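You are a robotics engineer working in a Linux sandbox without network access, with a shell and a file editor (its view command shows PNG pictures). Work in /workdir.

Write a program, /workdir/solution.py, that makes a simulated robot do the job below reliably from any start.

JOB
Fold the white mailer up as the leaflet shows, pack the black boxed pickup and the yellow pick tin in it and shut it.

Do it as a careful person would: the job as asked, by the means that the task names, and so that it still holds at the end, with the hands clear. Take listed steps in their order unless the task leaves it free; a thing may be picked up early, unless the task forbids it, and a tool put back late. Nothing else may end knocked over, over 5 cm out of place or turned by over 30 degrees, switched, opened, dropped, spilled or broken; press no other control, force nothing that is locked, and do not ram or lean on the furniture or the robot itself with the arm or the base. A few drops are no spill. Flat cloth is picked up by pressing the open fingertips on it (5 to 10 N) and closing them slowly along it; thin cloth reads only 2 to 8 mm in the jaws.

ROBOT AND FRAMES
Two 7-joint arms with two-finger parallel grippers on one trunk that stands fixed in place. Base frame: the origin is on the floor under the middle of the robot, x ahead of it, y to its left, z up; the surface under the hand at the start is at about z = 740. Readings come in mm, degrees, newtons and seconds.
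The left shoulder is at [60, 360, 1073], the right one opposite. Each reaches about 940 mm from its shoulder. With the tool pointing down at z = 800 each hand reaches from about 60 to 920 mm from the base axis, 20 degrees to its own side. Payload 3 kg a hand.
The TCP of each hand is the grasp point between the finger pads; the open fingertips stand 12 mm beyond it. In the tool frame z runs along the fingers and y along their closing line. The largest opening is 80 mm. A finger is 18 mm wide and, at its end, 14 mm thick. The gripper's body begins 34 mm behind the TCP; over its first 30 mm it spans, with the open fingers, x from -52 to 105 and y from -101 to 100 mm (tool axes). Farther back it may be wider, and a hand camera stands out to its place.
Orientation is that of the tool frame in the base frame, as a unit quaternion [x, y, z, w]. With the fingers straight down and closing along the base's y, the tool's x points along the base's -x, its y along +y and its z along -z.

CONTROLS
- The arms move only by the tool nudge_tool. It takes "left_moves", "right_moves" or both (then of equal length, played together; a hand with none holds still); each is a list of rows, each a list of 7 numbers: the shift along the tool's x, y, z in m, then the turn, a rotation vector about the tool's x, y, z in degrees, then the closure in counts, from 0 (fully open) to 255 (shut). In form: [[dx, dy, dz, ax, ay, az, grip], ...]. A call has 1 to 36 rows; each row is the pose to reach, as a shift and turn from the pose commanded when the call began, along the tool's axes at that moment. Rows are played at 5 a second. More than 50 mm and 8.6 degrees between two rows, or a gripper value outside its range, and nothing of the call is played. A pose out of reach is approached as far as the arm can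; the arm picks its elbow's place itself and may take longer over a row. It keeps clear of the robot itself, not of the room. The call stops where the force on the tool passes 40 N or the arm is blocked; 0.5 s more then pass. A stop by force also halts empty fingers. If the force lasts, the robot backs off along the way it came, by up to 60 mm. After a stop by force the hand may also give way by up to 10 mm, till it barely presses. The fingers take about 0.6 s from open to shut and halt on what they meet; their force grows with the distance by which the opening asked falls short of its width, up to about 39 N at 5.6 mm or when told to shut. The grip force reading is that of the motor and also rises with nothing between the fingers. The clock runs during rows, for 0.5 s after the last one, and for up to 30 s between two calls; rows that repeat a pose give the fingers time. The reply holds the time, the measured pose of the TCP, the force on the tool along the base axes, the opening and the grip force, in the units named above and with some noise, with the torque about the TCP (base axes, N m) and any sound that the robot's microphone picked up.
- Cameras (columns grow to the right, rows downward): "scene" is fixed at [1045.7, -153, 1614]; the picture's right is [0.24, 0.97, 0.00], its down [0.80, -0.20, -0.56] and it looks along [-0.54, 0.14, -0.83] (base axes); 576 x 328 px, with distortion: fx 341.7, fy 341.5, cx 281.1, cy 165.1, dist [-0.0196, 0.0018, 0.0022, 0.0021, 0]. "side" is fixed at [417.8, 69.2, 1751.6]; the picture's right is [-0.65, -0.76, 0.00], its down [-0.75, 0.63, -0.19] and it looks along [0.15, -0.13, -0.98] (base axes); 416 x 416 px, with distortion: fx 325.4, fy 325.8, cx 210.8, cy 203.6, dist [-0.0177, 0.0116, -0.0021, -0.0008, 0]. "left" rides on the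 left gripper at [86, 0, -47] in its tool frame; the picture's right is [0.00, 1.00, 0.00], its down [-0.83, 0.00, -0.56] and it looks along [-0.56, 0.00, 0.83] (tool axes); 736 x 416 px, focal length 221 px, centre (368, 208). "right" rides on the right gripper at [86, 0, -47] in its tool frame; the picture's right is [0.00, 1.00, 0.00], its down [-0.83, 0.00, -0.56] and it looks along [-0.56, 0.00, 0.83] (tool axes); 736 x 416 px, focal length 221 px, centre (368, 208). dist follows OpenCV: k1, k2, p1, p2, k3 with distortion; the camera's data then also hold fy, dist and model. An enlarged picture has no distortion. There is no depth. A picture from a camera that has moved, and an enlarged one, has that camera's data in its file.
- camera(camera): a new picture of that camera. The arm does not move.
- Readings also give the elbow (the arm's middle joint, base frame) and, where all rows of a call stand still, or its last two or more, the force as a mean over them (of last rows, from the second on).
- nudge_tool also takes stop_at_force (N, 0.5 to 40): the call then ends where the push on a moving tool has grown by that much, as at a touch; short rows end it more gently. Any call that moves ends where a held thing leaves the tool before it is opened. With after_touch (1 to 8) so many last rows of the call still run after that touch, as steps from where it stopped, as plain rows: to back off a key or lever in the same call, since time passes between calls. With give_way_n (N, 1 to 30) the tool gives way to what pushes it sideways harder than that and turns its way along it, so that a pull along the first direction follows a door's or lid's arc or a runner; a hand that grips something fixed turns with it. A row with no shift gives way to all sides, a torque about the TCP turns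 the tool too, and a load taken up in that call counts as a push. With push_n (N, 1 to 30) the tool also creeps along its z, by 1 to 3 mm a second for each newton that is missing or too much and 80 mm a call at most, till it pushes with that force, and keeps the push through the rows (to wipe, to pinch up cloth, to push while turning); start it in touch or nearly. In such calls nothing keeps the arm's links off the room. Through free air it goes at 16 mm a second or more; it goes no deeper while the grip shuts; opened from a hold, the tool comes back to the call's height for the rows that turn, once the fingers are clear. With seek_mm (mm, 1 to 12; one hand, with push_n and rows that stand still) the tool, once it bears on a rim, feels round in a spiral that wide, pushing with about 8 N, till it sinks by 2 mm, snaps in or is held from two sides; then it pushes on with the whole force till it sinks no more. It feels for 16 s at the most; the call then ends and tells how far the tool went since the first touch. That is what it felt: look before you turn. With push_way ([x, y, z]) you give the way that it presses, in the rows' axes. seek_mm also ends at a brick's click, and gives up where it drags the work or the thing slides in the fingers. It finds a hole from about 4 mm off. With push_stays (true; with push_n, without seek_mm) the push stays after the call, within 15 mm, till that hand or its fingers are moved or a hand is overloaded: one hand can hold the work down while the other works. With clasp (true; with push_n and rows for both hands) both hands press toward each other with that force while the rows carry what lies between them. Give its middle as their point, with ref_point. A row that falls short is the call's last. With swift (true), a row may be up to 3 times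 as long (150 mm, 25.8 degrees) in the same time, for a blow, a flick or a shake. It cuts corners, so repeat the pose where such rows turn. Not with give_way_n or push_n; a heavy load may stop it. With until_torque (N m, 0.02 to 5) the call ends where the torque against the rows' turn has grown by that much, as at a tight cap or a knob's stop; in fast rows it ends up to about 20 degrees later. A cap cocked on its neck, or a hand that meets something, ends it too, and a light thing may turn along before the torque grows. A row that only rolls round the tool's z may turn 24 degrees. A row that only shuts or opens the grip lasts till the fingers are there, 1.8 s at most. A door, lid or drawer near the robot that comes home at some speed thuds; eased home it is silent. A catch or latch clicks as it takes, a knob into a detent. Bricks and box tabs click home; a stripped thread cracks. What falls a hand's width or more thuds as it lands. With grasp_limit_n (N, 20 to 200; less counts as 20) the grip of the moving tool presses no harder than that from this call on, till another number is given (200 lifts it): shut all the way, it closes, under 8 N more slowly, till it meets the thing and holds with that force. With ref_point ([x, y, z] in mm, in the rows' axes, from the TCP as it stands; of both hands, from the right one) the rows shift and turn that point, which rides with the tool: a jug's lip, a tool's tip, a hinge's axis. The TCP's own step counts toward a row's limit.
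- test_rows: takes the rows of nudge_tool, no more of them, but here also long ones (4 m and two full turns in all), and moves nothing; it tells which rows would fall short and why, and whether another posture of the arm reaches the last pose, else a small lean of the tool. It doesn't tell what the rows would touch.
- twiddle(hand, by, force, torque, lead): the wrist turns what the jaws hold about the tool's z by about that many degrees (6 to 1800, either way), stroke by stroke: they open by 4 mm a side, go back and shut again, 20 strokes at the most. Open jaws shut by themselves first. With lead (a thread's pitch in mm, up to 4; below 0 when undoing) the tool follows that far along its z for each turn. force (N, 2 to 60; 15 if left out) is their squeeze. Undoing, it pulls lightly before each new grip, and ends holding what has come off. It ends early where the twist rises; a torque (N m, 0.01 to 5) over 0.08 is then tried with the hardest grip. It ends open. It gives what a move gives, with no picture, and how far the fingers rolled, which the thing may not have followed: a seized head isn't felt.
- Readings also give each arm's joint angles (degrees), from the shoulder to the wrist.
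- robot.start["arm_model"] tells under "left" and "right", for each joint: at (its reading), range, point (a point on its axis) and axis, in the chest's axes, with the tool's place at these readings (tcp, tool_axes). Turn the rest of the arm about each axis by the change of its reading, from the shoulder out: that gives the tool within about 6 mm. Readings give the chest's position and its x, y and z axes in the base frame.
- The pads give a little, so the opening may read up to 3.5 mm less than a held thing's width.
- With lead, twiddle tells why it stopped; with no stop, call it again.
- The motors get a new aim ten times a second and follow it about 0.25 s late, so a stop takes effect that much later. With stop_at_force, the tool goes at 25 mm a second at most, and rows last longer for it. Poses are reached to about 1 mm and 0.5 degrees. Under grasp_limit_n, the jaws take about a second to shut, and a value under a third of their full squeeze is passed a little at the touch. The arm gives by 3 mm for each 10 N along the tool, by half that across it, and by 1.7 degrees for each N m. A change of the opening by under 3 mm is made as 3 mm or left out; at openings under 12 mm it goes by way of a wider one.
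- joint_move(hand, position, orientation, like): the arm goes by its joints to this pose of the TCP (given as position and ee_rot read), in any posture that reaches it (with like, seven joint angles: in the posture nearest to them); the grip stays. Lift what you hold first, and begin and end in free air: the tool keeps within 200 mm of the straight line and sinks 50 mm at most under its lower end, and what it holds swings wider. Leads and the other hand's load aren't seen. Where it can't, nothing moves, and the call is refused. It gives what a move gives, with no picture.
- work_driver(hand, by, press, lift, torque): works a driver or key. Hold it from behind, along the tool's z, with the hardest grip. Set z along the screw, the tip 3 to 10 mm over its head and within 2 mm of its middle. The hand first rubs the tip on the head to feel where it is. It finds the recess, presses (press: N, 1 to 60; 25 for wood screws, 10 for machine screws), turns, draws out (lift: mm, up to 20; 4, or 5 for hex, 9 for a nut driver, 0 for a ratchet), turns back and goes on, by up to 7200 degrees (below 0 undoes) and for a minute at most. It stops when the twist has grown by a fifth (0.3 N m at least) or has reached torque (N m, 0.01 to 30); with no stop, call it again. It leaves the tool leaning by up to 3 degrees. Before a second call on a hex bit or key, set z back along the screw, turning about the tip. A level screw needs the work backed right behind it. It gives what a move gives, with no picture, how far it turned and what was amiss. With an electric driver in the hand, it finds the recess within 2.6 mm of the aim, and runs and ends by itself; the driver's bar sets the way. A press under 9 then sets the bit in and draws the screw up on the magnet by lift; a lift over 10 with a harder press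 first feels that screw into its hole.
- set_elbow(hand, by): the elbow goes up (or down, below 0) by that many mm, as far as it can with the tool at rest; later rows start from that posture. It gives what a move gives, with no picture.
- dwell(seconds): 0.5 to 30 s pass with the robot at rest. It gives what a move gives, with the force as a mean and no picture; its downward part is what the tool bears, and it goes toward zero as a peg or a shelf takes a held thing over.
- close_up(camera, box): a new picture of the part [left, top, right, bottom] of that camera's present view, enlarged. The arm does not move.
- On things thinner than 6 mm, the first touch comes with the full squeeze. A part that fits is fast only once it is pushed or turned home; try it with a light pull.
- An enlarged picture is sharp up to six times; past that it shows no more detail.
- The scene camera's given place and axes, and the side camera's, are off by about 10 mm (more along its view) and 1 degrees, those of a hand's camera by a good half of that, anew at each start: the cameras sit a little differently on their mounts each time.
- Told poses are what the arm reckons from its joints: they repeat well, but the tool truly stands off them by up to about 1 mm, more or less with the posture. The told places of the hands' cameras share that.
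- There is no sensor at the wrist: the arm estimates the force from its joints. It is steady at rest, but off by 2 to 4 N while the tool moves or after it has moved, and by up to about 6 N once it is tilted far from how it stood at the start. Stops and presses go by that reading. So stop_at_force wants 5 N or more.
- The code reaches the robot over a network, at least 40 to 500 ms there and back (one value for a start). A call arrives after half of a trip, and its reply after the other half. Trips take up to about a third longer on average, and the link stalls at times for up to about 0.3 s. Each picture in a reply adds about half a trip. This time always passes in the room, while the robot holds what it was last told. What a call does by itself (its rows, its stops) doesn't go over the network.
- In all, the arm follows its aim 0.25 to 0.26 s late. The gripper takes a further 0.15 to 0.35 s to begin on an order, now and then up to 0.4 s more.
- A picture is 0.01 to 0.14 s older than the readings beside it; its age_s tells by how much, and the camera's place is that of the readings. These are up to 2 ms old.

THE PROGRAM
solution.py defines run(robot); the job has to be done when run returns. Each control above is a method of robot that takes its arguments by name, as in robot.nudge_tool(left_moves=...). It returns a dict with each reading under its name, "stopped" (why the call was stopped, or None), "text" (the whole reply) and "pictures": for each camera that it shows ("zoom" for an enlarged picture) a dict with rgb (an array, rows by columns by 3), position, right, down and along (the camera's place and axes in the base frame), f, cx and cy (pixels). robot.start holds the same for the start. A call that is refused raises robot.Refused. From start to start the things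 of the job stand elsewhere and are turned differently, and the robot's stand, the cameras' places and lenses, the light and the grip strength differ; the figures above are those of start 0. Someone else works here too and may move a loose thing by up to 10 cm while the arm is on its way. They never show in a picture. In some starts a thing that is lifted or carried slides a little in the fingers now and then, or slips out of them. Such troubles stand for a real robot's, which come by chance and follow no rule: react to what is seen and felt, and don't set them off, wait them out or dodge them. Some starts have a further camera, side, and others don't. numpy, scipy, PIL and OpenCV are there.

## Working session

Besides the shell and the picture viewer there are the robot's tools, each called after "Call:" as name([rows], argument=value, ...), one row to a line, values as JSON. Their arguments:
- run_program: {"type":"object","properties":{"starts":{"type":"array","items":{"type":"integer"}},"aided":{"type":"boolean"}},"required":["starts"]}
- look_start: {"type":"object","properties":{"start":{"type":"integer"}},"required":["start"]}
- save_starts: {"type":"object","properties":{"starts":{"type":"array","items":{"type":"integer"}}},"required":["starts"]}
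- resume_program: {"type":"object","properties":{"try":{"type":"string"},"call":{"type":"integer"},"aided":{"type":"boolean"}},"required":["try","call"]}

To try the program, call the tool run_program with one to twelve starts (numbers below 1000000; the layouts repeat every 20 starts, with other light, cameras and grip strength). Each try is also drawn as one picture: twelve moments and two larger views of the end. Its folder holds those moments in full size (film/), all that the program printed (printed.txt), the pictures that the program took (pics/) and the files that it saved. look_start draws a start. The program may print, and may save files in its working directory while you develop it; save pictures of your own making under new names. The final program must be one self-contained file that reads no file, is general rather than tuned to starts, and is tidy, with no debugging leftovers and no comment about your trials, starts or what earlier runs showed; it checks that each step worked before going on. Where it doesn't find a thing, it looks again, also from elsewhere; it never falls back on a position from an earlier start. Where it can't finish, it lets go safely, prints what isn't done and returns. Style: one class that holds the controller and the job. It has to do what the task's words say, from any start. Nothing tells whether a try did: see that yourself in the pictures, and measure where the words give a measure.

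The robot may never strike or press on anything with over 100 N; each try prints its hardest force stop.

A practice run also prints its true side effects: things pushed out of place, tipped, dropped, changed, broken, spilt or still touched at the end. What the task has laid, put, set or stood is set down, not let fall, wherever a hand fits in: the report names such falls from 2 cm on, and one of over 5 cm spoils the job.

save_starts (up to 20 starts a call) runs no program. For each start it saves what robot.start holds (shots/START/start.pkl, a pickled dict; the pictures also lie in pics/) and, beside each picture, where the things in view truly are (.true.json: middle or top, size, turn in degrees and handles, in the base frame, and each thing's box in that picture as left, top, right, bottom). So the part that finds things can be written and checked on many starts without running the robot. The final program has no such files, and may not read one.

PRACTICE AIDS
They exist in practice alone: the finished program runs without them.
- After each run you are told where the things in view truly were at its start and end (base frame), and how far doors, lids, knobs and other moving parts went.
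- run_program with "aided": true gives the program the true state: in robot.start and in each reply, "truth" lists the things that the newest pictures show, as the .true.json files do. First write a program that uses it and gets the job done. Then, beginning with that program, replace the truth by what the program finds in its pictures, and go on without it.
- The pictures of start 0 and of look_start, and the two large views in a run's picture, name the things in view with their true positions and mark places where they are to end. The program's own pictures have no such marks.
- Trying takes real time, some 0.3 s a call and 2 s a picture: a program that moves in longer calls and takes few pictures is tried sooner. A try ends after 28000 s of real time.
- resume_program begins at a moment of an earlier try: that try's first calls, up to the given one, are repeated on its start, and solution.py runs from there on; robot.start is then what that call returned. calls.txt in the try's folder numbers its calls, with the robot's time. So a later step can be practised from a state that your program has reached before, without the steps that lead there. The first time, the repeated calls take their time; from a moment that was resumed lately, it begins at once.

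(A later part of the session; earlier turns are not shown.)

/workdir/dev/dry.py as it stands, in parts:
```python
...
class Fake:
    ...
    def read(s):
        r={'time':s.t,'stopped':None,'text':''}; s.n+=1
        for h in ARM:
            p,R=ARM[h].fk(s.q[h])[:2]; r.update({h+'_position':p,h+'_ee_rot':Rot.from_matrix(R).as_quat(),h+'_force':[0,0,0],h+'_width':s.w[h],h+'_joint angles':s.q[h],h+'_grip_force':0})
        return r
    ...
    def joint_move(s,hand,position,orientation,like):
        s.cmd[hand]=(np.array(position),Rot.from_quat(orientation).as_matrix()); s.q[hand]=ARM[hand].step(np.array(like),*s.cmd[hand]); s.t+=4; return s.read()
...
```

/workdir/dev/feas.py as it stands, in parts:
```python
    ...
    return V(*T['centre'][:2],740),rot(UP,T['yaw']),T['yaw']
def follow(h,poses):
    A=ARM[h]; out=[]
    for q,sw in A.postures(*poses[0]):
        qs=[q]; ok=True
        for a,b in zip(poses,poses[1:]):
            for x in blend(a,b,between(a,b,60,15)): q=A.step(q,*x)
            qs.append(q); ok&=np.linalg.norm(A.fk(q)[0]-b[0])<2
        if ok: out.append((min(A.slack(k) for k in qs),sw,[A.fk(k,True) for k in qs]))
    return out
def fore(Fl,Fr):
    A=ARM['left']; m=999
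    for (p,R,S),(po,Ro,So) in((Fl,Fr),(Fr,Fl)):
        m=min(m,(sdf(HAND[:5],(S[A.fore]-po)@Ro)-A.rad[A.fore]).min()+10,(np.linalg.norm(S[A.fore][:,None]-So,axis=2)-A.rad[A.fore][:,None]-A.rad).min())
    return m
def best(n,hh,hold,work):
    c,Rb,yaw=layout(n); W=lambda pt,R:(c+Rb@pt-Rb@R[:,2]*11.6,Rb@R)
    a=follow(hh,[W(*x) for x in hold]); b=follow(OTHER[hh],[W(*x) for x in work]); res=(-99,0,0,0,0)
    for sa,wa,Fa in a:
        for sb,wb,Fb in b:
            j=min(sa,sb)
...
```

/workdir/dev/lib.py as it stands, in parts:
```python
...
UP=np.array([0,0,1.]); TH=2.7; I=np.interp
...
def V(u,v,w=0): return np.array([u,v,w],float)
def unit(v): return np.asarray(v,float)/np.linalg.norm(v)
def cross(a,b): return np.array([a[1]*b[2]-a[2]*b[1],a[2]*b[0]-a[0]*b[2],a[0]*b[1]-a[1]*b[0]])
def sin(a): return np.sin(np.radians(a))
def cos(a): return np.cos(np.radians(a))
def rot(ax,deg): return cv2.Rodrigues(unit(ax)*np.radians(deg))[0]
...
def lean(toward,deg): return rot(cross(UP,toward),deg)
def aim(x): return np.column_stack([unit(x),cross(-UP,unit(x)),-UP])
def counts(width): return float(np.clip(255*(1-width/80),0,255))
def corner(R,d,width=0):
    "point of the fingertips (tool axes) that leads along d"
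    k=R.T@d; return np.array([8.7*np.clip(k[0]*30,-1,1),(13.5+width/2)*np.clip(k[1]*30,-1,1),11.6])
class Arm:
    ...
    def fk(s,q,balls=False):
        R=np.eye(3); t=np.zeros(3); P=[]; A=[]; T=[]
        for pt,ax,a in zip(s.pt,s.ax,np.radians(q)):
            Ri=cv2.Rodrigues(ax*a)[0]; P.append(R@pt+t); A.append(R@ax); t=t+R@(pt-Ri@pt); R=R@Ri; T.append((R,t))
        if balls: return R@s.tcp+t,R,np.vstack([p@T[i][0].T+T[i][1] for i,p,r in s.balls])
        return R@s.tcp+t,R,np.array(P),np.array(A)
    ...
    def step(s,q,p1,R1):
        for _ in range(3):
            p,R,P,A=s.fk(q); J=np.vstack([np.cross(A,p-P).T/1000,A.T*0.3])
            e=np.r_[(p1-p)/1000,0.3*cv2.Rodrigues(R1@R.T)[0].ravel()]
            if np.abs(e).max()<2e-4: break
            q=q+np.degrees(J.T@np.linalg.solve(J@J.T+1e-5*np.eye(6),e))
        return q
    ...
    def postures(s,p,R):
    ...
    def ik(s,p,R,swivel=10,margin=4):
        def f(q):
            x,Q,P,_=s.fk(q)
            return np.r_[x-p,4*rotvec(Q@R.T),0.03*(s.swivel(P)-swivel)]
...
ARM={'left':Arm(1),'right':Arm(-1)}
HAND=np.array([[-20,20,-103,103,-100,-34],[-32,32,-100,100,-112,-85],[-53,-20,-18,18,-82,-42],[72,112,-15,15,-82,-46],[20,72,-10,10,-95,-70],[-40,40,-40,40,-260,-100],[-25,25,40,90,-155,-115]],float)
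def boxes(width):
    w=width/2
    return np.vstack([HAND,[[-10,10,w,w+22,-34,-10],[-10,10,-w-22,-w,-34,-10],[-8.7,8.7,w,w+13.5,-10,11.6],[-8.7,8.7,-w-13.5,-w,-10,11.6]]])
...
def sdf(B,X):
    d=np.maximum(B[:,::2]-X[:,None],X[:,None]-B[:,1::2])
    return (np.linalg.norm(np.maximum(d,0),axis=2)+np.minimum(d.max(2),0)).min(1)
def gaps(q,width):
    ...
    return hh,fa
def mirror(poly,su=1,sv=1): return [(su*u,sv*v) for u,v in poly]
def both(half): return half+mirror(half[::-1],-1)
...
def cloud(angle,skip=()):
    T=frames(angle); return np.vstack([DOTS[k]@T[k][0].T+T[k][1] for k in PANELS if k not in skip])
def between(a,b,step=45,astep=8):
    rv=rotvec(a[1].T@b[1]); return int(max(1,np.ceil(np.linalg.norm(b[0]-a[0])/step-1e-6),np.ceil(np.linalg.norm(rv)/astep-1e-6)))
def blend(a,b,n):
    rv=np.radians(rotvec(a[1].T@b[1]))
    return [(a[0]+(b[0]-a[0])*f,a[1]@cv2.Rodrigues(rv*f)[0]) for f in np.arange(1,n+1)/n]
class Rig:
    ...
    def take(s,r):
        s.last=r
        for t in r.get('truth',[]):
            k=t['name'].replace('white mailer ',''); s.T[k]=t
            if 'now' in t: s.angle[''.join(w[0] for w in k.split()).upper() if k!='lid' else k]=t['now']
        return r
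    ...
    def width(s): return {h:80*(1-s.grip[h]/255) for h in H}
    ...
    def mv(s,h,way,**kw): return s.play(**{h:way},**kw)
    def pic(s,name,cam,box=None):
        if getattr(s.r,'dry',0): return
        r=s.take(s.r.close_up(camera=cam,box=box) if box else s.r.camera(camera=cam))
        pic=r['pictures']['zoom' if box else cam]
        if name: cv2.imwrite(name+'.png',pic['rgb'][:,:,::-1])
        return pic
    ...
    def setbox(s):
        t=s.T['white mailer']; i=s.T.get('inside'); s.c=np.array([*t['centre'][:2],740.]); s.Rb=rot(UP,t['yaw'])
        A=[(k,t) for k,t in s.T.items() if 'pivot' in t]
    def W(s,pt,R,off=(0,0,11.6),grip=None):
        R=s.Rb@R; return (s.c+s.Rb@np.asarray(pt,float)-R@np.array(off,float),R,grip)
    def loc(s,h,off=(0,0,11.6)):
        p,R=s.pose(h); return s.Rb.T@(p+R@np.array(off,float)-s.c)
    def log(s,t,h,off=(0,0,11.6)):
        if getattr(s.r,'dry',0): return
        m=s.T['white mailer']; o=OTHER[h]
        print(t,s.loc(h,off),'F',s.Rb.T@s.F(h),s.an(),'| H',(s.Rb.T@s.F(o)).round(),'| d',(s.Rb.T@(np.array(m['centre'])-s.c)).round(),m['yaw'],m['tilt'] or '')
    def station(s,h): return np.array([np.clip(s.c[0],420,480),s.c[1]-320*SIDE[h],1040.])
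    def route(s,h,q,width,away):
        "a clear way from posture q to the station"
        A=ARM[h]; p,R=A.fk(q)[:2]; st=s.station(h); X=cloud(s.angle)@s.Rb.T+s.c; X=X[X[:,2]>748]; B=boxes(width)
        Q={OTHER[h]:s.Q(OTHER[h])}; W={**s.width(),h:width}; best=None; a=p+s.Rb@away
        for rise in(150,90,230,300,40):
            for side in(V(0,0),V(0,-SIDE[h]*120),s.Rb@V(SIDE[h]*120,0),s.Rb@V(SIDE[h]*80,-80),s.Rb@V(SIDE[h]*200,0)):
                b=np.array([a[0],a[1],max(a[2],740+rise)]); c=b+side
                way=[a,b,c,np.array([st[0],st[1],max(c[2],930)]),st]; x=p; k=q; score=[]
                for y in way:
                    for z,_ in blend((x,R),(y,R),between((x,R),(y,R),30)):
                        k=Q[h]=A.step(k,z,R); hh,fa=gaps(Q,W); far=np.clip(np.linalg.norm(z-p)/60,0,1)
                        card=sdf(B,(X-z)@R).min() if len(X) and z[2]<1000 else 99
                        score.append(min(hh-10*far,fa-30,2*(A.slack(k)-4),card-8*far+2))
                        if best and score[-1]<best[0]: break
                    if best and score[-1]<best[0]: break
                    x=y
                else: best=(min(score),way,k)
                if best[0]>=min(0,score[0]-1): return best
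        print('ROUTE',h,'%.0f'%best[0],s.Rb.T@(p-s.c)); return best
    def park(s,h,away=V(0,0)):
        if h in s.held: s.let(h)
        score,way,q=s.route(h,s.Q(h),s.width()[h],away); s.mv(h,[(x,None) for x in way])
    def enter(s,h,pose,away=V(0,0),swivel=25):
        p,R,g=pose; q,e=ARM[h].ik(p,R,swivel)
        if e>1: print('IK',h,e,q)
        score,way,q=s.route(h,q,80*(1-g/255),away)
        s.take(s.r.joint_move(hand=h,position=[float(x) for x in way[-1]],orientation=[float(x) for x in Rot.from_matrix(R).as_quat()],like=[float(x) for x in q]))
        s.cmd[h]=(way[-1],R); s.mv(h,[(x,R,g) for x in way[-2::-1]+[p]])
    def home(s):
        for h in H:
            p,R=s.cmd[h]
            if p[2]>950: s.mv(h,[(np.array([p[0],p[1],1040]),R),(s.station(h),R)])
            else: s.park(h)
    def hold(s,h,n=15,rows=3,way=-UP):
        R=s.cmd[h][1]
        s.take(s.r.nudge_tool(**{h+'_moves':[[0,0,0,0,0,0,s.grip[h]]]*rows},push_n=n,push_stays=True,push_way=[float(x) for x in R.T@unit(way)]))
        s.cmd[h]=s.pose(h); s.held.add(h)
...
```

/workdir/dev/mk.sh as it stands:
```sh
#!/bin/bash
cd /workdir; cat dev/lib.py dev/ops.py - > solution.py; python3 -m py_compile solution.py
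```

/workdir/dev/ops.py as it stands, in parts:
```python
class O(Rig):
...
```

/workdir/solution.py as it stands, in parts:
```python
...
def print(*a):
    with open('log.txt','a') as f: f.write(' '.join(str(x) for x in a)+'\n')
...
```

```bash
cd /workdir && sed -n '/^def run/,$p' solution.py; python3 - <<'E'
import json,glob
for n in range(20):
    T={t['name']:t for f in glob.glob(f'shots/{n}/pics/*.true.json') for t in json.load(open(f))['things']}
    g=lambda k:(T[k]['centre'][:2],T[k]['yaw']) if k in T else None
    print(n,g('white mailer'),g('black boxed pickup'),g('yellow pick tin'),len(glob.glob(f'shots/{n}/pics/*side.png')))
E
```

```text
def run(robot):
    b=O(robot); b.setbox(); b.home(); hh='right'
    for f in(b.front1,b.back1,b.side_hold,b.back2,b.front2): print('#',f.__name__); f(hh)
0 ([512.0, 15.0], -53.0) ([607.0, 293.0], 22.0) ([607.0, -341.0], -54.0) 1
1 ([405.0, 94.0], -86.0) ([483.0, 349.0], -71.0) ([458.0, -303.0], -120.0) 1
2 ([485.0, -51.0], -118.0) ([504.0, 280.0], 91.0) ([509.0, -360.0], -89.0) 1
3 ([376.0, -20.0], -103.0) ([437.0, 246.0], -49.0) ([441.0, -388.0], -87.0) 1
4 ([379.0, 7.0], -36.0) ([352.0, 351.0], 10.0) ([411.0, -299.0], -122.0) 1
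5 ([566.0, 23.0], -38.0) ([580.0, 334.0], 82.0) ([566.0, -330.0], -74.0) 1
6 ([446.0, -60.0], -70.0) ([505.0, 352.0], -18.0) ([467.0, -352.0], -100.0) 1
7 ([429.0, -197.0], -81.0) ([462.0, 218.0], 147.0) ([499.0, -472.0], -105.0) 1
8 ([393.0, -78.0], -94.0) ([467.0, 215.0], 5.0) ([498.0, -447.0], -68.0) 1
9 ([553.0, 79.0], -104.0) ([640.0, 369.0], 36.0) ([644.0, -305.0], -75.0) 1
10 ([365.0, -65.0], -88.0) ([401.0, 262.0], -76.0) ([391.0, -375.0], -94.0) 1
11 ([396.0, -25.0], -103.0) ([451.0, 261.0], 96.0) ([401.0, -395.0], -78.0) 1
12 ([326.0, -136.0], -96.0) ([449.0, 159.0], -12.0) ([429.0, -505.0], -117.0) 1
13 ([387.0, -48.0], -63.0) ([454.0, 294.0], -133.0) ([404.0, -318.0], -84.0) 1
14 ([383.0, -221.0], -79.0) ([414.0, 122.0], -39.0) ([399.0, -518.0], -103.0) 1
15 ([457.0, 7.0], -136.0) ([451.0, 298.0], -88.0) ([465.0, -324.0], -96.0) 1
16 ([385.0, -114.0], -100.0) ([455.0, 170.0], 96.0) ([431.0, -429.0], -98.0) 1
17 ([438.0, 10.0], -70.0) ([510.0, 244.0], 70.0) ([519.0, -376.0], -80.0) 1
18 ([327.0, -69.0], -102.0) ([364.0, 270.0], -23.0) ([400.0, -388.0], -109.0) 1
19 ([363.0, -113.0], -58.0) ([371.0, 181.0], -119.0) ([359.0, -425.0], -86.0) 1
```

```bash
cd /workdir && sh dev/mk.sh <<'EOF'
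def run(robot):
    b=O(robot); b.setbox(); b.home(); hh='left'
    for f in(b.front1,b.back1,b.side_hold,b.back2,b.front2): print('#',f.__name__); f(hh)
EOF
time N=999 python3 dev/dry.py 8
```

```text
8 t=186 calls=74 
   # front1 
   ROUTE right -0 [  42.  -116.    23.6] 
   TIGHT hands 2 forearm 65 joints 5 ('right', array([  42. , -116. ,   23.6])) 
   TIGHT hands 2 forearm 64 joints 16 ('right', array([  42. , -116. ,    9.6])) 
   TIGHT hands 2 forearm 64 joints 16 ('right', array([  43.6, -132. ,    7.8])) 
   TIGHT hands 5 forearm 67 joints 17 ('right', array([  43.6, -121. ,    7.8])) 
   TIGHT hands 5 forearm 67 joints 17 ('right', array([  43.6, -124.5,   12.6])) 
   TIGHT hands -8 forearm 18 joints 17 ('right', array([  40.9, -124.8,   14.4])) 
   TIGHT hands -15 forearm 11 joints 19 ('right', array([  37.6, -124.1,   14.4])) 
   TIGHT hands -8 forearm 22 joints 16 ('right', array([  40.4, -124.5,   14.7])) 
   TIGHT hands 2 forearm 73 joints 15 ('right', array([  42. , -106.4,   47.9])) 
   TIGHT hands 2 forearm 67 joints 12 ('right', array([  42. , -129.2,   21.1])) 
   ROUTE right -1 [  42.  -129.2   21.1] 
   # back1 
   # side_hold 
   # back2 
   # front2 17
real	0m4.399s
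user	0m4.177s
sys	0m0.154s
```

```bash
cd /workdir && python3 - <<'E'
s=open('dev/lib.py').read()
# posture search
s=s.replace('''def mirror(poly''','''def follow(h,poses):
    "each posture at the first pose, carried through the others"
    A=ARM[h]; out=[]
    for q,sw in A.postures(*poses[0][:2]):
        qs=[q]; ok=True
        for a,b in zip(poses,poses[1:]):
            for x in blend(a,b,between(a,b,60,15)): q=A.step(q,*x)
            qs.append(q); ok&=np.linalg.norm(A.fk(q)[0]-b[0])<2
        if ok: out.append((min(A.slack(k) for k in qs),sw,qs,[A.fk(k,True) for k in qs]))
    return out
def fore(a,b):
    A=ARM['left']; m=999
    for (p,R,S),(po,Ro,So) in((a,b),(b,a)):
        m=min(m,(sdf(HAND[:5],(S[A.fore]-po)@Ro)-A.rad[A.fore]).min()+10,(np.linalg.norm(S[A.fore][:,None]-So,axis=2)-A.rad[A.fore][:,None]-A.rad).min())
    return m
def rate(option,others):
    slack,sw,qs,F=option; gap=min(fore(x,others[i if len(others)==len(F) else -1]) for i,x in enumerate(F))
    return min(gap-25,3*(slack-4),45)-0.1*abs(sw-20)
def mirror(poly''')
s=s.replace('''    def enter(s,h,pose,away=V(0,0),swivel=25):
        p,R,g=pose; q,e=ARM[h].ik(p,R,swivel)
        if e>1: print('IK',h,e,q)
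''','''    def enter(s,h,poses,away=V(0,0),partner=()):
        "bring a hand to the first pose, in a posture that suits the others and what the other hand does meanwhile"
        p,R,g=poses[0]; o=OTHER[h]; options=follow(h,poses)
        if not options: raise RuntimeError('no posture')
        if partner:
            jobs=[follow(o,x) for x in partner]
            marks=[min(max([rate(x,a[3][-1:]) for x in job],default=-99) for job in jobs)+0.3*min(3*(a[0]-4),45)-0.1*abs(a[1]-20) for a in options]
        else: marks=[rate(a,[ARM[o].fk(s.Q(o),True)]) for a in options]
        a=options[int(np.argmax(marks))]; q=a[2][0]; print('enter',h,'mark %.0f slack %.0f sw %.0f'%(max(marks),a[0],a[1]))
''')
open('dev/lib.py','w').write(s)
E
cat > dev/ops.py <<'E'
class O(Rig):
    def press(s,h,pt,R,width,n=18,toward=V(0,0),enter=True,then=(),**kw):
        off=V(0,0,11.6); g=counts(width)
        if enter: s.enter(h,[s.W(pt+10*UP,R,off,g),*then],**kw)
        else: s.mv(h,[s.W(pt+10*UP,R,off,g)])
        s.mv(h,[s.W(pt-3*UP,R,off,g)],step=2,stop_at_force=6)
        s.hold(h,n,way=s.Rb@(0.2*toward-UP)); s.log('press',h,off)
    def liftpose(s,n,R0,pt,yaw=0,roll=0):
        off=corner(R0,-n); half=13.5 if abs(off[0])>1 else 8.7
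        return s.W(pt+n*half*sin(abs(yaw)),rot(UP,yaw)@rot(-n,roll)@R0,off,255)
    def lift(s,h,Q,n,R0,sg,then,verbose=True,**kw):
        "get the side of the shut fingers 4 mm below the edge at Q (outward normal n)"
        off=corner(R0,-n); half=13.5 if abs(off[0])>1 else 8.7
        T=lambda pt,yaw=0,roll=0:s.liftpose(n,R0,pt,yaw*sg,roll*sg)
        roll=np.degrees(np.arcsin(2.1/half))
        s.enter(h,[T(Q-10*n+12*UP),T(Q,7,-roll),T(Q,-7,-roll),*then],**kw)
        s.mv(h,[T(Q-10*n-2*UP)],step=2,stop_at_force=6); w0=s.loc(h,off)[2]-TH+0.9
        s.mv(h,[T(Q-10*n+(w0+6)*UP),T(Q+5*n+(w0+6)*UP,7),T(Q+5*n+w0*UP,7)],step=5)
        if verbose: s.log('low w0=%.1f'%w0,h,off)
        s.mv(h,[T(Q-6*n+w0*UP,7)],step=1,stop_at_force=5)
        d=(s.loc(h,off)-Q)@n-half*sin(7)
        if getattr(s.r,'dry',0): d=0; w0=1
        Q=Q+d*n; s.log('edge %.1f'%d,h,off)
        P=Q-2.5*n+w0*UP
        s.mv(h,[T(P,7),T(P,7)]); s.pic(None,h)
        if verbose: s.log('in',h,off)
        s.mv(h,[T(P+2.1*UP,7,-roll)]*2,astep=3)
        if verbose: s.log('roll',h,off)
        s.mv(h,[T(P+2.1*UP,0,-roll),T(P+2.1*UP,-7,-roll)],astep=3)
        if verbose: s.log('switch',h,off)
        s.mv(h,[T(P+2.1*UP,-7,0)],astep=3); s.log('walk',h,off)
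        return Q,w0
    def arc(s,Q,n,o,e,R0,a,over,tilt=0,push=0,yaw=0,w0=0):
        "finger against the flap (crease through o, direction e, edge point Q) standing at angle a"
        M=rot(cross(e,UP),a); hinge=o+UP*TH/2; E=hinge+M@(Q-hinge); d=M@e
        R=lean(n,tilt)@R0; off=corner(R0,-n); half=13.5 if abs(off[0])>1 else 8.7
        f=-R[:,2]; inward=I(a,[15,60],[1,0])*(M@n)-I(a,[15,60],[0,1])*(M@UP)
        pt=E-over*(f if a<90-tilt else d)-push*unit(inward)+w0*UP+n*half*sin(abs(yaw))
        return s.W(pt,rot(UP,yaw)@R,off,255)
    def sweep(s,h,f,stops,a0,L,off):
        for a in stops:
            s.mv(h,[f(x) for x in np.linspace(a0,a,int(abs(a-a0)*np.pi/180*L/(3 if a0<20 else 6))+2)[1:]]+[f(a)]*2); a0=a
            s.log('arc%d'%a,h,off)
    def expect(s,**a):
        if getattr(s.r,'dry',0): s.angle.update(a)
    def f1(b,g,Q=None,w0=1):
        n=V(0,-1); Q=V(42*g,-112.5) if Q is None else Q
        return lambda a:b.arc(Q,n,V(0,-54),n,aim(V(g,0)),a,I(a,[25,48],[4.2,7]),I(a,[6,15],[0,10]),I(a,[20,48],[2.5,2]),g*I(a,[6,15],[7,0]),I(a,[20,60],[w0,1]))
    def b1(b,g,Q=None,w0=1):
        n=unit(V(17*g,49)); Q=V(97*g,203.2) if Q is None else Q
        return lambda a:b.arc(Q,n,V(0,54),V(0,1),aim(-n),a,I(a,[25,40],[4.2,7]),0,I(a,[15,40],[2.5,1]),g*I(a,[2.3,6],[-7,0]),w0)
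    def b2(b,g):
        n=V(0,1); o=V(0,54); R0=aim(-n); Q=V(-10*g,270)
        f=lambda a:b.arc(Q,n,o,n,R0,a,I(a,[10,100,140],[14,22,30]),I(a,[100,140],[0,10]),I(a,[10,30],[-4,0]))
        k=lambda x:b.arc(Q,n,o,n,R0,I(x,[0,1,2],[145,150,174]),I(x,[0,1,2],[30,172,176]),I(x,[0,1,2],[10,10,0]))
        return f,k
    def f2(b,g):
        n=V(0,-1); o=V(0,-54); R0=aim(V(g,0)); Q=V(-66*g,-112.5)
        return lambda a:b.arc(Q,n,o,n,R0,a,I(a,[15,70,110,165],[10,14,14,18]),I(a,[90,130,170],[0,18,18]),I(a,[15,40],[-5,2]),0,1)
    def front1(b,hh):
        h=OTHER[hh]; g=SIDE[h]
        b.press(hh,V(-45*g,3,TH),aim(V(-g,0)),80,n=19,toward=V(0,-1),partner=[[b.f1(g)(a) for a in(0,15,48)],[b.b1(g)(a) for a in(0,20,44)]])
        n=V(0,-1); o=V(0,-54); R0=aim(V(g,0)); off=corner(R0,-n)
        Q,w0=b.lift(h,V(42*g,-112.5),n,R0,-g,[b.f1(g)(a) for a in(15,48)])
        b.sweep(h,b.f1(g,Q,w0),[12,18,30,48],6,58,off)
        f=lambda a:b.arc(Q,n,o,n,R0,a,8,0,I(a,[15,40],[-5,0]),0,1)
        b.sweep(h,f,[15],48,58,off); b.expect(FW=21)
        b.park(h,away=V(0,-10))
    def back1(b,hh):
        h=OTHER[hh]; g=SIDE[h]
        n=unit(V(17*g,49)); o=V(0,54); R0=aim(-n); off=corner(R0,-n)
        Q,w0=b.lift(h,V(97*g,203.2),n,R0,g,[b.b1(g)(a) for a in(20,44)])
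        b.sweep(h,b.b1(g,Q,w0),[3.5,5,8,15,30,44],2.3,150,off)
        f=lambda a:b.arc(Q,n,o,V(0,1),R0,a,8,0,-I(a,[10,44],[8,0]),0,w0)
        b.sweep(h,f,[10],44,150,off); b.expect(BW=17)
        b.park(h,away=V(25*g,10))
    def side_hold(b,hh):
        g=SIDE[hh]; b.park(hh); f,k=b.b2(-g)
        b.press(hh,V(188*g,0,TH),aim(V(g,0)),68,n=20,partner=[[f(12),f(60),f(100),f(145),k(1),k(2)],[b.f2(-g)(a) for a in(15,90,130,174)]])
    def back2(b,hh):
        h=OTHER[hh]; g=SIDE[h]; off=corner(aim(V(0,-1)),V(0,-1)); f,k=b.b2(g)
        b.enter(h,[f(12),f(60),f(100),f(145),k(1),k(2)])
        b.sweep(h,f,[30,45,60,90,120,145],12,110,off)
        for x0,x1 in((0,.5),(.5,1),(1,1.6),(1.6,2),(2,1),(1,0)):
            b.mv(h,[k(x) for x in np.linspace(x0,x1,12)[1:]]+[k(x1)]*2); b.log('slide%.1f'%x1,h,off)
        b.sweep(h,f,[110,70],145,60,off); b.expect(BW=90)
        b.park(h,away=V(0,10,30))
    def front2(b,hh):
        h=OTHER[hh]; g=SIDE[h]; n=V(0,-1); off=corner(aim(V(g,0)),-n); f=b.f2(g)
        b.enter(h,[f(a) for a in(15,90,130,174)])
        b.sweep(h,f,[35,48,60,90,120,150,165,174],15,58,off)
        b.sweep(h,f,[120,70],174,58,off); b.expect(FW=90)
        b.park(h,away=V(0,-10))
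E
sh dev/mk.sh <<'EOF'
def run(robot):
    b=O(robot); b.setbox(); b.home(); hh='left'
    for f in(b.front1,b.back1,b.side_hold,b.back2,b.front2): print('#',f.__name__); f(hh)
EOF
time N=999 python3 dev/dry.py 8 10
```

```text
8 t=195 calls=75 
   # front1 
   enter left mark 46 slack 46 sw 22 
   enter right mark -94 slack 15 sw 19 
   TIGHT hands 2 forearm -69 joints -8 ('right', array([  42. , -116. ,   23.6])) 
   TIGHT hands 2 forearm -71 joints -15 ('right', array([  42. , -116. ,    9.6])) 
   TIGHT hands 2 forearm -71 joints -17 ('right', array([  40.4, -132. ,    7.8])) 
   TIGHT hands 7 forearm -69 joints -17 ('right', array([  40.4, -121. ,    7.8])) 
   TIGHT hands 5 forearm -66 joints -13 ('right', array([  40.4, -124.5,   12.6])) 
   TIGHT hands 8 forearm -74 joints -28 ('right', array([  43.1, -124.8,   14.4])) 
   TIGHT hands 17 forearm -69 joints -2 ('right', array([  46.4, -124.1,   14.4])) 
   TIGHT hands 5 forearm -78 joints -8 ('right', array([  43.6, -124.5,   14.7])) 
   TIGHT hands 7 forearm -57 joints -12 ('right', array([  42.6, -123.7,   18.5])) 
   TIGHT hands 14 forearm -48 joints -13 ('right', array([  42. , -122.2,   23.5])) 
   TIGHT hands 13 forearm -63 joints -30 ('right', array([  42. , -117.5,   34.6])) 
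   TIGHT hands 2 forearm -66 joints -39 ('right', array([  42. , -106.4,   47.9])) 
   TIGHT hands 2 forearm -80 joints -55 ('right', array([  42. , -129.2,   21.1])) 
   ROUTE right -117 [  42.  -129.2   21.2] 
   TIGHT hands 15 forearm -72 joints -53 ('right', array([317.3,  49.3, 300. ])) 
   # back1 
   enter right mark 44 slack 40 sw 26 
   TIGHT hands 59 forearm 14 joints 14 ('right', array([ 96.6, 202. ,  23.6])) 
   TIGHT hands 59 forearm 8 joints 19 ('right', array([ 96.6, 202. ,   9.6])) 
   TIGHT hands 59 forearm 10 joints 18 ('right', array([101. , 218. ,   7.8])) 
   TIGHT hands 72 forearm 12 joints 18 ('right', array([ 97.4, 207.6,   7.8])) 
   TIGHT hands 73 forearm 16 joints 19 ('right', array([ 98.5, 210.9,  12.6])) 
   TIGHT hands 52 forearm 17 joints 16 ('right', array([100.6, 210.2,  14.7])) 
   TIGHT hands 54 forearm 17 joints 20 ('right', array([100.1, 209.7,  17.4])) 
   TIGHT hands 57 forearm 18 joints 20 ('right', array([ 99.4, 208.9,  21.2])) 
   TIGHT hands 61 forearm 19 joints 20 ('right', array([ 99. , 207.8,  28.8])) 
   TIGHT hands 61 forearm 22 joints 21 ('right', array([ 99. , 204.4,  46.5])) 
   # side_hold 
   enter left mark 58 slack 31 sw 24 
   # back2 
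   enter right mark 45 slack 20 sw 22 
   # front2 
   enter right mark 45 slack 29 sw 17 36
10 t=195 calls=75 
   # front1 
   enter left mark 41 slack 40 sw 20 
   TIGHT hands 200 forearm 200 joints 2 ('left', array([-45. ,   3. ,  11.3])) 
   enter right mark -64 slack 13 sw 15 
   TIGHT hands 2 forearm -39 joints -13 ('right', array([  42. , -116. ,   23.6])) 
   TIGHT hands 2 forearm -40 joints -21 ('right', array([  42. , -116. ,    9.6])) 
   TIGHT hands 2 forearm -40 joints -25 ('right', array([  40.4, -132. ,    7.8])) 
   TIGHT hands 7 forearm -41 joints -24 ('right', array([  40.4, -121. ,    7.8])) 
   TIGHT hands 5 forearm -41 joints -19 ('right', array([  40.4, -124.5,   12.6])) 
   TIGHT hands 8 forearm -45 joints -74 ('right', array([  43.1, -124.8,   14.4])) 
   TIGHT hands 17 forearm -11 joints -73 ('right', array([  46.4, -124.1,   14.4])) 
   TIGHT hands 5 forearm -38 joints -69 ('right', array([  43.6, -124.5,   14.7])) 
   TIGHT hands 7 forearm -36 joints -39 ('right', array([  42.6, -123.7,   18.5])) 
   TIGHT hands 14 forearm -27 joints -43 ('right', array([  42. , -122.2,   23.5])) 
   TIGHT hands 13 forearm -26 joints -42 ('right', array([  42. , -117.5,   34.6])) 
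   TIGHT hands 2 forearm -67 joints -40 ('right', array([  42. , -106.4,   47.9])) 
   TIGHT hands 2 forearm -72 joints -56 ('right', array([  42. , -129.2,   21.1])) 
   ROUTE right -119 [  42.  -129.2   21.2] 
   TIGHT hands 15 forearm -62 joints -53 ('right', array([321.7,  43.8, 300. ])) 
   # back1 
   enter right mark 44 slack 42 sw 25 
   TIGHT hands 59 forearm 15 joints 14 ('right', array([ 96.6, 202. ,  23.6])) 
   TIGHT hands 59 forearm 9 joints 20 ('right', array([ 96.6, 202. ,   9.6])) 
   TIGHT hands 59 forearm 11 joints 19 ('right', array([101. , 218. ,   7.8])) 
   TIGHT hands 72 forearm 13 joints 19 ('right', array([ 97.4, 207.6,   7.8])) 
   TIGHT hands 73 forearm 17 joints 19 ('right', array([ 98.5, 210.9,  12.6])) 
   TIGHT hands 52 forearm 18 joints 16 ('right', array([100.6, 210.2,  14.7])) 
   TIGHT hands 54 forearm 18 joints 21 ('right', array([100.1, 209.7,  17.4])) 
   TIGHT hands 57 forearm 19 joints 21 ('right', array([ 99.4, 208.9,  21.2])) 
   TIGHT hands 61 forearm 20 joints 21 ('right', array([ 99. , 207.8,  28.8])) 
   TIGHT hands 61 forearm 23 joints 22 ('right', array([ 99. , 204.4,  46.5])) 
   # side_hold 
   TIGHT hands 200 forearm 200 joints 3 ('left', array([-45. ,   3. ,  25.3])) 
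   enter left mark 55 slack 24 sw 24 
   # back2 
   enter right mark 42 slack 21 sw 52 
   # front2 
   enter right mark 45 slack 26 sw 16 38
real	0m8.527s
user	0m8.460s
sys	0m0.104s
```

```bash
cd /workdir && cat > /tmp/t.py <<'E'
exec(open('/workdir/dev/dry.py').read().split('for n in map')[0])
globals().update(G); import builtins; print=builtins.print; G['print']=builtins.print
b=O(Fake(8)); b.setbox(); b.home(); g=1
pose=b.W(V(-45,3,TH+10),aim(V(-1,0)),grip=0)
for a in follow('left',[pose]):
    print('L',a[2][0].round(),round(a[1]),[round(max([rate(x,a[3][-1:]) for x in follow('right',j)])) for j in ([b.f1(g)(a) for a in(0,15,48)],[b.b1(g)(a) for a in(0,20,44)])])
for a in follow('right',[b.f1(g)(a) for a in(0,15,48)]): print('R',a[2][0].round(),a[2][-1].round(),round(a[1]),round(a[0]))
b.press('left',V(-45*g,3,TH),aim(V(-g,0)),80,n=19,toward=V(0,-1),partner=[[b.f1(g)(a) for a in(0,15,48)],[b.b1(g)(a) for a in(0,20,44)]])
print(b.q('left'))
E
python3 /tmp/t.py
```

```text
L [ 49.  30.  -0. 131.  -0.  19. -45.] 0 [-29, 44]
L [ 63.  30. -12. 131.  17.  20. -57.] -6 [-55, 44]
L [ 77.  33. -24. 130.  34.  23. -69.] -13 [-75, 44]
L [ 91.  38. -37. 128.  50.  29. -79.] -22 [-85, 44]
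L [ 35.  30.  12. 131. -17.  20. -32.] 6 [-3, 44]
L [ 21.  33.  24. 130. -34.  23. -21.] 13 [21, 44]
L [  7.  38.  37. 128. -50.  29. -11.] 22 [33, 44]
L [ -6.  47.  50. 126. -64.  39.  -3.] 35 [33, 44]
L [-16.  60.  61. 125. -77.  51.   2.] 51 [33, 44]
L [-24.  76.  71. 124. -89.  67.   4.] 70 [33, 44]
R [ 50.  19.  -0. 165.  -0.  -4. -43.] [ 92.  14. -33. 168.  14.  -5. -41.] 0 6
R [ 50.  19.   3. 165.  11.  -4. -51.] [ 91.  14. -30. 168.  25.  -5. -49.] 1 6
R [ 51.  19.   5. 165.  22.  -4. -59.] [ 91.  15. -28. 167.  36.  -4. -57.] 2 7
R [ 52.  20.   6. 164.  33.  -4. -68.] [ 92.  15. -26. 166.  45.  -4. -65.] 2 8
R [ 55.  20.   6. 162.  44.  -3. -76.] [ 94.  16. -27. 164.  53.  -3. -71.] 2 10
R [ 58.  20.   4. 161.  54.  -2. -84.] [ 96.  17. -28. 163.  58.  -2. -75.] 2 11
R [  90.   23.  -22.  156.   79.    9. -103.] [ 99.  18. -30. 162.  64.  -1. -79.] -9 12
R [  99.   26.  -31.  156.   83.   13. -105.] [104.  19. -34. 161.  70.   1. -84.] -14 13
R [ 108.   29.  -39.  156.   86.   18. -106.] [113.  22. -42. 160.  77.   5. -90.] -19 14
R [ 50.  19.  -3. 165. -11.  -4. -35.] [ 92.  14. -38. 169.   1.  -5. -31.] -1 5
R [ 49.  19.  -5. 165. -22.  -4. -26.] [ 93.  14. -42. 168. -14.  -5. -20.] -2 6
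R [ 48.  20.  -6. 164. -33.  -4. -18.] [ 91.  15. -45. 167. -31.  -5.  -7.] -2 7
R [ 46.  20.  -6. 162. -44.  -3.  -9.] [ 86.  14. -44. 165. -49.  -3.   7.] -2 9
R [ 42.  20.  -4. 161. -54.  -2.  -1.] [ 76.  13. -37. 162. -64.  -1.  19.] -2 12
R [ 29.  21.   6. 158. -70.   2.  11.] [ 59.  12. -21. 161. -74.   3.  26.] 2 13
R [ 11.  23.  22. 156. -79.   9.  18.] [ 23.  12.  14. 159. -82.   9.  32.] 9 15
R [  1.  26.  31. 156. -83.  13.  19.] [  9.  13.  27. 159. -84.  12.  33.] 14 15
R [ -8.  29.  39. 156. -86.  18.  20.] [ -4.  15.  39. 159. -87.  16.  33.] 19 15
R [-25.  38.  53. 156. -92.  30.  21.] [-27.  25.  61. 159. -92.  27.  33.] 32 15
R [-38.  53.  62. 156. -98.  46.  19.] [-42.  45.  72. 160. -99.  47.  31.] 50 14
R [ -48.   71.   67.  157. -104.   63.   16.] [ -50.   66.   75.  161. -106.   67.   27.] 69 13
R [ -52.   80.   67.  158. -107.   72.   13.] [ -53.   77.   75.  161. -109.   77.   24.] 79 13
enter left mark 46 slack 46 sw 22
[-90. -40. 145. 127.  51.  28. -80.] sw=-23
```

```bash
cd /workdir && cat > /tmp/t.py <<'E'
exec(open('/workdir/dev/dry.py').read().split('for n in map')[0])
globals().update(G); import builtins; print=builtins.print; G['print']=builtins.print
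b=O(Fake(8)); b.setbox(); b.home(); g=1
q=np.array([7,38,37,128,-50,29,-11.]); A=ARM['left']; p,R=A.fk(q)[:2]
sc,way,k=b.route('left',q,80,V(0,0)); print(sc,way,k)
for st in(30,45,10):
  k=q; x=p
  for y in way:
    for z,_ in blend((x,R),(y,R),between((x,R),(y,R),st)): k=A.step(k,z,R)
    x=y; print(y,k)
  for y in way[-2::-1]+[p]:
    for z,_ in blend((x,R),(y,R),between((x,R),(y,R),45)): k=A.step(k,z,R)
    x=y; print('  back',y,k)
E
python3 /tmp/t.py
```

```text
24.15673886910139 [array([399.5, -32.8, 766. ]), array([399.5, -32.8, 890. ]), array([399.5, -32.8, 890. ]), array([420., 242., 930.]), array([ 420.,  242., 1040.])] [-25.8 -37.3  41.8 150.4  27.4  61.7 -98.8]
[399.5 -32.8 766. ] [  7.  38.  37. 128. -50.  29. -11.]
[399.5 -32.8 890. ] [ -8.8  21.8  56.9 132.5 -30.   38.7 -24.5]
[399.5 -32.8 890. ] [ -8.8  21.8  56.9 132.5 -30.   38.7 -24.5]
[420. 242. 930.] [-29.8 -22.7  52.2 157.9  28.7  39.6 -97.3]
[ 420.  242. 1040.] [-25.8 -37.3  41.8 150.4  27.4  61.7 -98.8]
  back [420. 242. 930.] [-30.2 -22.9  52.7 157.9  29.1  39.8 -97.5]
  back [399.5 -32.8 890. ] [-72.6 -21.9 122.9 132.5  29.9  38.7 -66.4]
  back [399.5 -32.8 890. ] [-72.6 -21.9 122.9 132.5  29.9  38.7 -66.4]
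  back [399.5 -32.8 766. ] [-88.6 -38.  143.  128.   49.6  28.8 -79.8]
  back [399.5 -32.8 766. ] [-88.6 -38.  143.  128.   49.6  28.8 -79.8]
[399.5 -32.8 766. ] [  7.  38.  37. 128. -50.  29. -11.]
[399.5 -32.8 890. ] [ -8.8  21.8  56.9 132.5 -30.   38.7 -24.5]
[399.5 -32.8 890. ] [ -8.8  21.8  56.9 132.5 -30.   38.7 -24.5]
[420. 242. 930.] [-27.2 -21.6  49.3 158.1  26.4  39.  -95.6]
[ 420.  242. 1040.] [-23.6 -36.2  39.8 150.6  25.8  61.  -97.5]
  back [420. 242. 930.] [-27.7 -21.8  49.9 158.1  26.9  39.1 -96. ]
  back [399.5 -32.8 890. ] [ -9.   21.9  57.  132.5 -30.2  38.8 -24.4]
  back [399.5 -32.8 890. ] [ -9.   21.9  57.  132.5 -30.2  38.8 -24.4]
  back [399.5 -32.8 766. ] [  7.  38.  37. 128. -50.  29. -11.]
  back [399.5 -32.8 766. ] [  7.  38.  37. 128. -50.  29. -11.]
[399.5 -32.8 766. ] [  7.  38.  37. 128. -50.  29. -11.]
[399.5 -32.8 890. ] [ -8.8  21.8  56.9 132.5 -30.1  38.7 -24.5]
[399.5 -32.8 890. ] [ -8.8  21.8  56.9 132.5 -30.1  38.7 -24.5]
[420. 242. 930.] [-28.2 -22.   50.5 158.1  27.4  39.2 -96.3]
[ 420.  242. 1040.] [-24.3 -36.6  40.5 150.5  26.3  61.2 -97.9]
  back [420. 242. 930.] [-28.6 -22.1  50.9 158.   27.6  39.3 -96.5]
  back [399.5 -32.8 890. ] [-73.4 -21.4 123.7 132.6  29.   38.4 -65.9]
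  back [399.5 -32.8 890. ] [-73.4 -21.4 123.7 132.6  29.   38.4 -65.9]
  back [399.5 -32.8 766. ] [-89.2 -37.7 143.6 128.1  48.9  28.5 -79.3]
  back [399.5 -32.8 766. ] [-89.2 -37.7 143.6 128.1  48.9  28.5 -79.3]
```

```bash
cd /workdir && cat > /tmp/t.py <<'E'
exec(open('/workdir/dev/lib.py').read().split('class Rig')[0])
A=ARM['left']
for z in(760,820,860,900,960):
    row=[]
    for r in(280,320,360,400,450,500,550,600):
        P=A.postures(V(60+r,360,z),aim(V(-1,0))); row.append('%4.0f/%3.0f'%(P[0][0][1],P[0][0][3]) if P else '   -    ')
    print(z,*row)
E
python3 /tmp/t.py
```

```text
760   16/170   16/167   18/160   21/153   24/144   28/135   33/125   38/114
820  -25/170   -0/170    4/163    8/156   14/147   19/137   25/127   31/116
860  -53/171  -11/171   -5/164    1/156    7/147   13/138   19/127   26/116
900  -63/171  -20/170  -13/163   -6/156    1/147    8/137   15/127   22/116
960  -54/171  -31/167  -23/161  -15/154   -7/145    1/135    8/125   16/115
```

```bash
cd /workdir && python3 - <<'E'
s=open('dev/lib.py').read()
s=s.replace("def station(s,h): return np.array([np.clip(s.c[0],420,480),s.c[1]-320*SIDE[h],1040.])","def station(s,h): return np.array([min(s.c[0]+150,620),s.c[1]-300*SIDE[h],860.])")
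s=s.replace("for rise in(150,90,230,300,40):","for rise in(90,40,150,230,300):")
s=s.replace("way=[a,b,c,np.array([st[0],st[1],max(c[2],930)]),st]","way=[a,b,c,np.array([st[0],st[1],max(c[2],st[2])]),st]")
s=s.replace("score.append(min(hh-10*far,fa-30,2*(A.slack(k)-4),card-8*far+2))","score.append(min(hh-10*far,fa-30,2*(A.slack(k)-4),card-8*far+2,np.hypot(k[1],20*cos(k[2]))-12))")
s=s.replace("""        s.take(s.r.joint_move(""","""        Z=np.array([ARM[h].fk(k)[0] for k in np.linspace(s.Q(h),q,12)]); print('  jm dev %.0f low %.0f'%(np.linalg.norm(Z-way[-1],axis=1).max(),Z[:,2].min()),s.Q(h).round(),q.round())
        s.take(s.r.joint_move(""")
s=s.replace("""s.mv(h,[(x,R,g) for x in way[-2::-1]+[p]])
""","""s.mv(h,[(x,R,g) for x in way[-2::-1]+[p]])
        if np.abs(s.Q(h)-a[2][0]).max()>8: print('POSTURE',s.Q(h).round(),a[2][0].round())
""")
s=s.replace("if p[2]>950: s.mv(h,[(np.array([p[0],p[1],1040]),R),(s.station(h),R)])","if p[2]>950: s.mv(h,[(s.station(h)+UP*(p[2]-860),R),(s.station(h),R)])")
open('dev/lib.py','w').write(s)
E
sh dev/mk.sh <<'EOF'
def run(robot):
    b=O(robot); b.setbox(); b.home(); hh='left'
    for f in(b.front1,b.back1,b.side_hold,b.back2,b.front2): print('#',f.__name__); f(hh)
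EOF
time N=999 python3 dev/dry.py 8 10
```

```text
8 t=191 calls=75 
   # front1 
   enter left mark 46 slack 46 sw 22 
     jm dev 24 low 839 [ 17.  14.  -1. 137.   1.  29.  15.] [-37.  22.  50. 136. -31.  34. -56.] 
   enter right mark 32 slack 15 sw 19 
   ROUTE right -0 [  42.  -116.    23.6] 
     jm dev 44 low 822 [ -3.  11.   1. 141.  -0.  28.  -2.] [-69.  27.  63. 138. -42.  37. -59.] 
   TIGHT hands 2 forearm 65 joints 13 ('right', array([  42. , -116. ,   23.6])) 
   TIGHT hands 2 forearm 64 joints 17 ('right', array([  42. , -116. ,    9.6])) 
   TIGHT hands 2 forearm 64 joints 17 ('right', array([  40.4, -132. ,    7.8])) 
   TIGHT hands 5 forearm 64 joints 18 ('right', array([  40.4, -124.5,   12.6])) 
   TIGHT hands 5 forearm 67 joints 16 ('right', array([  43.6, -124.5,   14.7])) 
   TIGHT hands 2 forearm 73 joints 15 ('right', array([  42. , -106.4,   47.9])) 
   TIGHT hands 2 forearm 66 joints 11 ('right', array([  42. , -129.2,   21.1])) 
   # back1 
   enter right mark 44 slack 40 sw 26 
     jm dev 6 low 855 [-41.  14.  37. 140. -17.  29. -76.] [-61.  21.  55. 139. -33.  33.  44.] 
   # side_hold 
   enter left mark 58 slack 31 sw 24 
     jm dev 4 low 857 [-37.  22.  50. 136. -31.  34. -56.] [-48.  30.  61. 134. -44.  39. -48.] 
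   # back2 
   enter right mark 45 slack 20 sw 22 
     jm dev 4 low 857 [-60.  21.  55. 139. -32.  33.  44.] [-44.  15.  39. 140. -19.  30.  15.] 
   ROUTE right -1 [-10.  137.8 196.1] 
   # front2 
   enter right mark 45 slack 29 sw 17 
   ROUTE right -2 [ -66.  -129.2   19.1] 
     jm dev 28 low 838 [-47.  16.  43. 140. -21.  30.  17.] [-77.  38.  71. 137. -56.  45. -50.] 
   POSTURE [-84. -26. 154. 147.  50.  14. -63.] [ 13.  29.  36. 145. -60.  19.  17.] 
   ROUTE right -2 [-65.9 -86.9  55.2] 29
10 t=192 calls=75 
   # front1 
   enter left mark 41 slack 40 sw 20 
     jm dev 17 low 845 [ 13.  10.   2. 143.  -1.  27.  16.] [-40.  17.  52. 142. -27.  30. -54.] 
   enter right mark 27 slack 13 sw 15 
   ROUTE right -0 [  42.  -116.    23.6] 
     jm dev 34 low 830 [ -1.   8.   0. 146.  -0.  26.  -1.] [-70.  20.  65. 144. -36.  32. -67.] 
   TIGHT hands 2 forearm 82 joints 8 ('right', array([  42. , -116. ,   23.6])) 
   TIGHT hands 2 forearm 81 joints 15 ('right', array([  42. , -116. ,    9.6])) 
   TIGHT hands 2 forearm 81 joints 15 ('right', array([  40.4, -132. ,    7.8])) 
   TIGHT hands 5 forearm 81 joints 16 ('right', array([  40.4, -124.5,   12.6])) 
   TIGHT hands 5 forearm 85 joints 13 ('right', array([  43.6, -124.5,   14.7])) 
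   TIGHT hands 2 forearm 91 joints 13 ('right', array([  42. , -106.4,   47.9])) 
   TIGHT hands 2 forearm 83 joints 7 ('right', array([  42. , -129.2,   21.1])) 
   ROUTE right -3 [  42.  -129.2   21.1] 
   TIGHT hands 15 forearm 87 joints 3 ('right', array([305.1, 139.4, 120. ])) 
   # back1 
   enter right mark 44 slack 42 sw 25 
     jm dev 14 low 848 [-21.   8.  19. 146.  -6.  26. -88.] [-64.  16.  59. 145. -29.  30.  37.] 
   # side_hold 
   enter left mark 55 slack 24 sw 24 
     jm dev 9 low 853 [-40.  17.  52. 142. -27.  30. -53.] [-57.  29.  68. 140. -47.  38. -40.] 
   # back2 
   enter right mark 42 slack 21 sw 52 
     jm dev 25 low 843 [-63.  16.  59. 145. -28.  30.  37.] [-84.  44.  78. 141. -63.  49.  40.] 
   # front2 
   enter right mark 45 slack 26 sw 16 
   ROUTE right -2 [ -66.  -129.2   19.1] 
     jm dev 2 low 859 [-85.  50.  80. 140. -68.  55.  43.] [-87.  65.  84. 139. -78.  68. -44.] 
   POSTURE [-77. -25. 152. 149.  55.  14. -69.] [ 18.  27.  34. 148. -61.  17.  17.] 
   ROUTE right -4 [-65.9 -86.9  55.2] 30
real	0m10.705s
user	0m10.724s
sys	0m0.085s
```

```bash
cd /workdir && python3 - <<'E'
s=open('dev/lib.py').read()
a=s.index("    def route(s"); b=s.index("    def park(s")
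s=s[:a]+'''    def route(s,h,q,width,away,back=False):
        "a clear way from posture q to the station; with back, one that also leads back to q"
        A=ARM[h]; p,R=A.fk(q)[:2]; st=s.station(h); X=cloud(s.angle)@s.Rb.T+s.c; X=X[X[:,2]>748]; B=boxes(width)
        Q={OTHER[h]:s.Q(OTHER[h])}; W={**s.width(),h:width}; best=None; a=p+s.Rb@away
        for rise in(90,45,150,230,300):
            for side in(V(0,0),V(0,-SIDE[h]*120),s.Rb@V(SIDE[h]*120,0),s.Rb@V(SIDE[h]*80,-80),s.Rb@V(SIDE[h]*200,0),s.Rb@V(SIDE[h]*300,0)):
                b=np.array([a[0],a[1],max(a[2],740+rise)]); c=b+side
                way=[a,b,c,np.array([st[0],st[1],max(c[2],st[2])]),st]; k=q; cost=0
                path=[z for x,y in zip([p]+way,way) for z,_ in blend((x,R),(y,R),between((x,R),(y,R),30))]
                for z in path:
                    k=Q[h]=A.step(k,z,R); hh,fa=gaps(Q,W); far=np.clip(np.linalg.norm(z-p)/60,0,1)
                    card=sdf(B,(X-z)@R).min() if len(X) and z[2]<1000 else 99
                    cost=max(cost,far*-min(hh-10*far,fa-30,2*(A.slack(k)-4),card-8*far+2))
                    if best and cost>=best[0]: break
                else:
                    for e in(-1.5,1.5)*back:
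                        j=k+e*np.array([1,0,-1,0,0,0,0])
                        for z in path[::-1]+[p]: j=A.step(j,z,R)
                        cost=max(cost,np.abs(j-q).max()-8)
                    if best is None or cost<best[0]: best=(cost,way,k)
                if best[0]<=0.5: return best
        print('ROUTE',h,'%.0f'%best[0],s.Rb.T@(p-s.c)); return best
'''+s[b:]
s=s.replace("score,way,q=s.route(h,q,80*(1-g/255),away)","score,way,q=s.route(h,q,80*(1-g/255),away,True)")
s=s.replace("; print('  jm dev %.0f low %.0f'%(np.linalg.norm(Z-way[-1],axis=1).max(),Z[:,2].min()),s.Q(h).round(),q.round())","\n        if np.linalg.norm(Z-way[-1],axis=1).max()>50: print('  jm dev %.0f low %.0f'%(np.linalg.norm(Z-way[-1],axis=1).max(),Z[:,2].min()),s.Q(h).round(),q.round())")
open('dev/lib.py','w').write(s)
s=open('dev/ops.py').read()
s=s.replace("V(42*g,-112.5)","V(48*g,-112.5)").replace("V(-45*g,3,TH)","V(-48*g,3,TH)")
open('dev/ops.py','w').write(s)
E
sh dev/mk.sh <<'EOF'
def run(robot):
    b=O(robot); b.setbox(); b.home(); hh='left'
    for f in(b.front1,b.back1,b.side_hold,b.back2,b.front2): print('#',f.__name__); f(hh)
EOF
time N=999 python3 dev/dry.py 8 10
```

```text
8 t=189 calls=75 
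   # front1 
   enter left mark 44 slack 46 sw 22 
   enter right mark 31 slack 14 sw 24 
     jm dev 60 low 810 [ -3.  11.   1. 141.  -0.  28.  -2.] [-73.  32.  67. 137. -49.  40. -55.] 
   # back1 
   enter right mark 44 slack 40 sw 26 
   # side_hold 
   enter left mark 58 slack 31 sw 24 
   # back2 
   enter right mark 45 slack 20 sw 22 
   # front2 
   enter right mark 45 slack 29 sw 17 
   ROUTE right 8 [ -66.  -129.2   19.1] 
   TIGHT hands 39 forearm 98 joints 1 ('right', array([ -66. , -129.2,   19.1])) 
   POSTURE [ 23.  26.  27. 147. -51.  15.  11.] [ 13.  29.  36. 145. -60.  19.  17.] 15
10 t=189 calls=75 
   # front1 
   enter left mark 40 slack 40 sw 20 
   enter right mark 26 slack 13 sw 19 
   ROUTE right 4 [  48.  -129.2   21.1] 
   TIGHT hands 24 forearm 96 joints 2 ('right', array([305.1, 139.4, 120. ])) 
   # back1 
   enter right mark 44 slack 42 sw 25 
   # side_hold 
   enter left mark 55 slack 24 sw 24 
   # back2 
   enter right mark 42 slack 21 sw 52 
   # front2 
   enter right mark 45 slack 26 sw 16 
   ROUTE right 6 [ -66.  -129.2   19.1] 14
real	0m13.411s
user	0m13.355s
sys	0m0.115s
```

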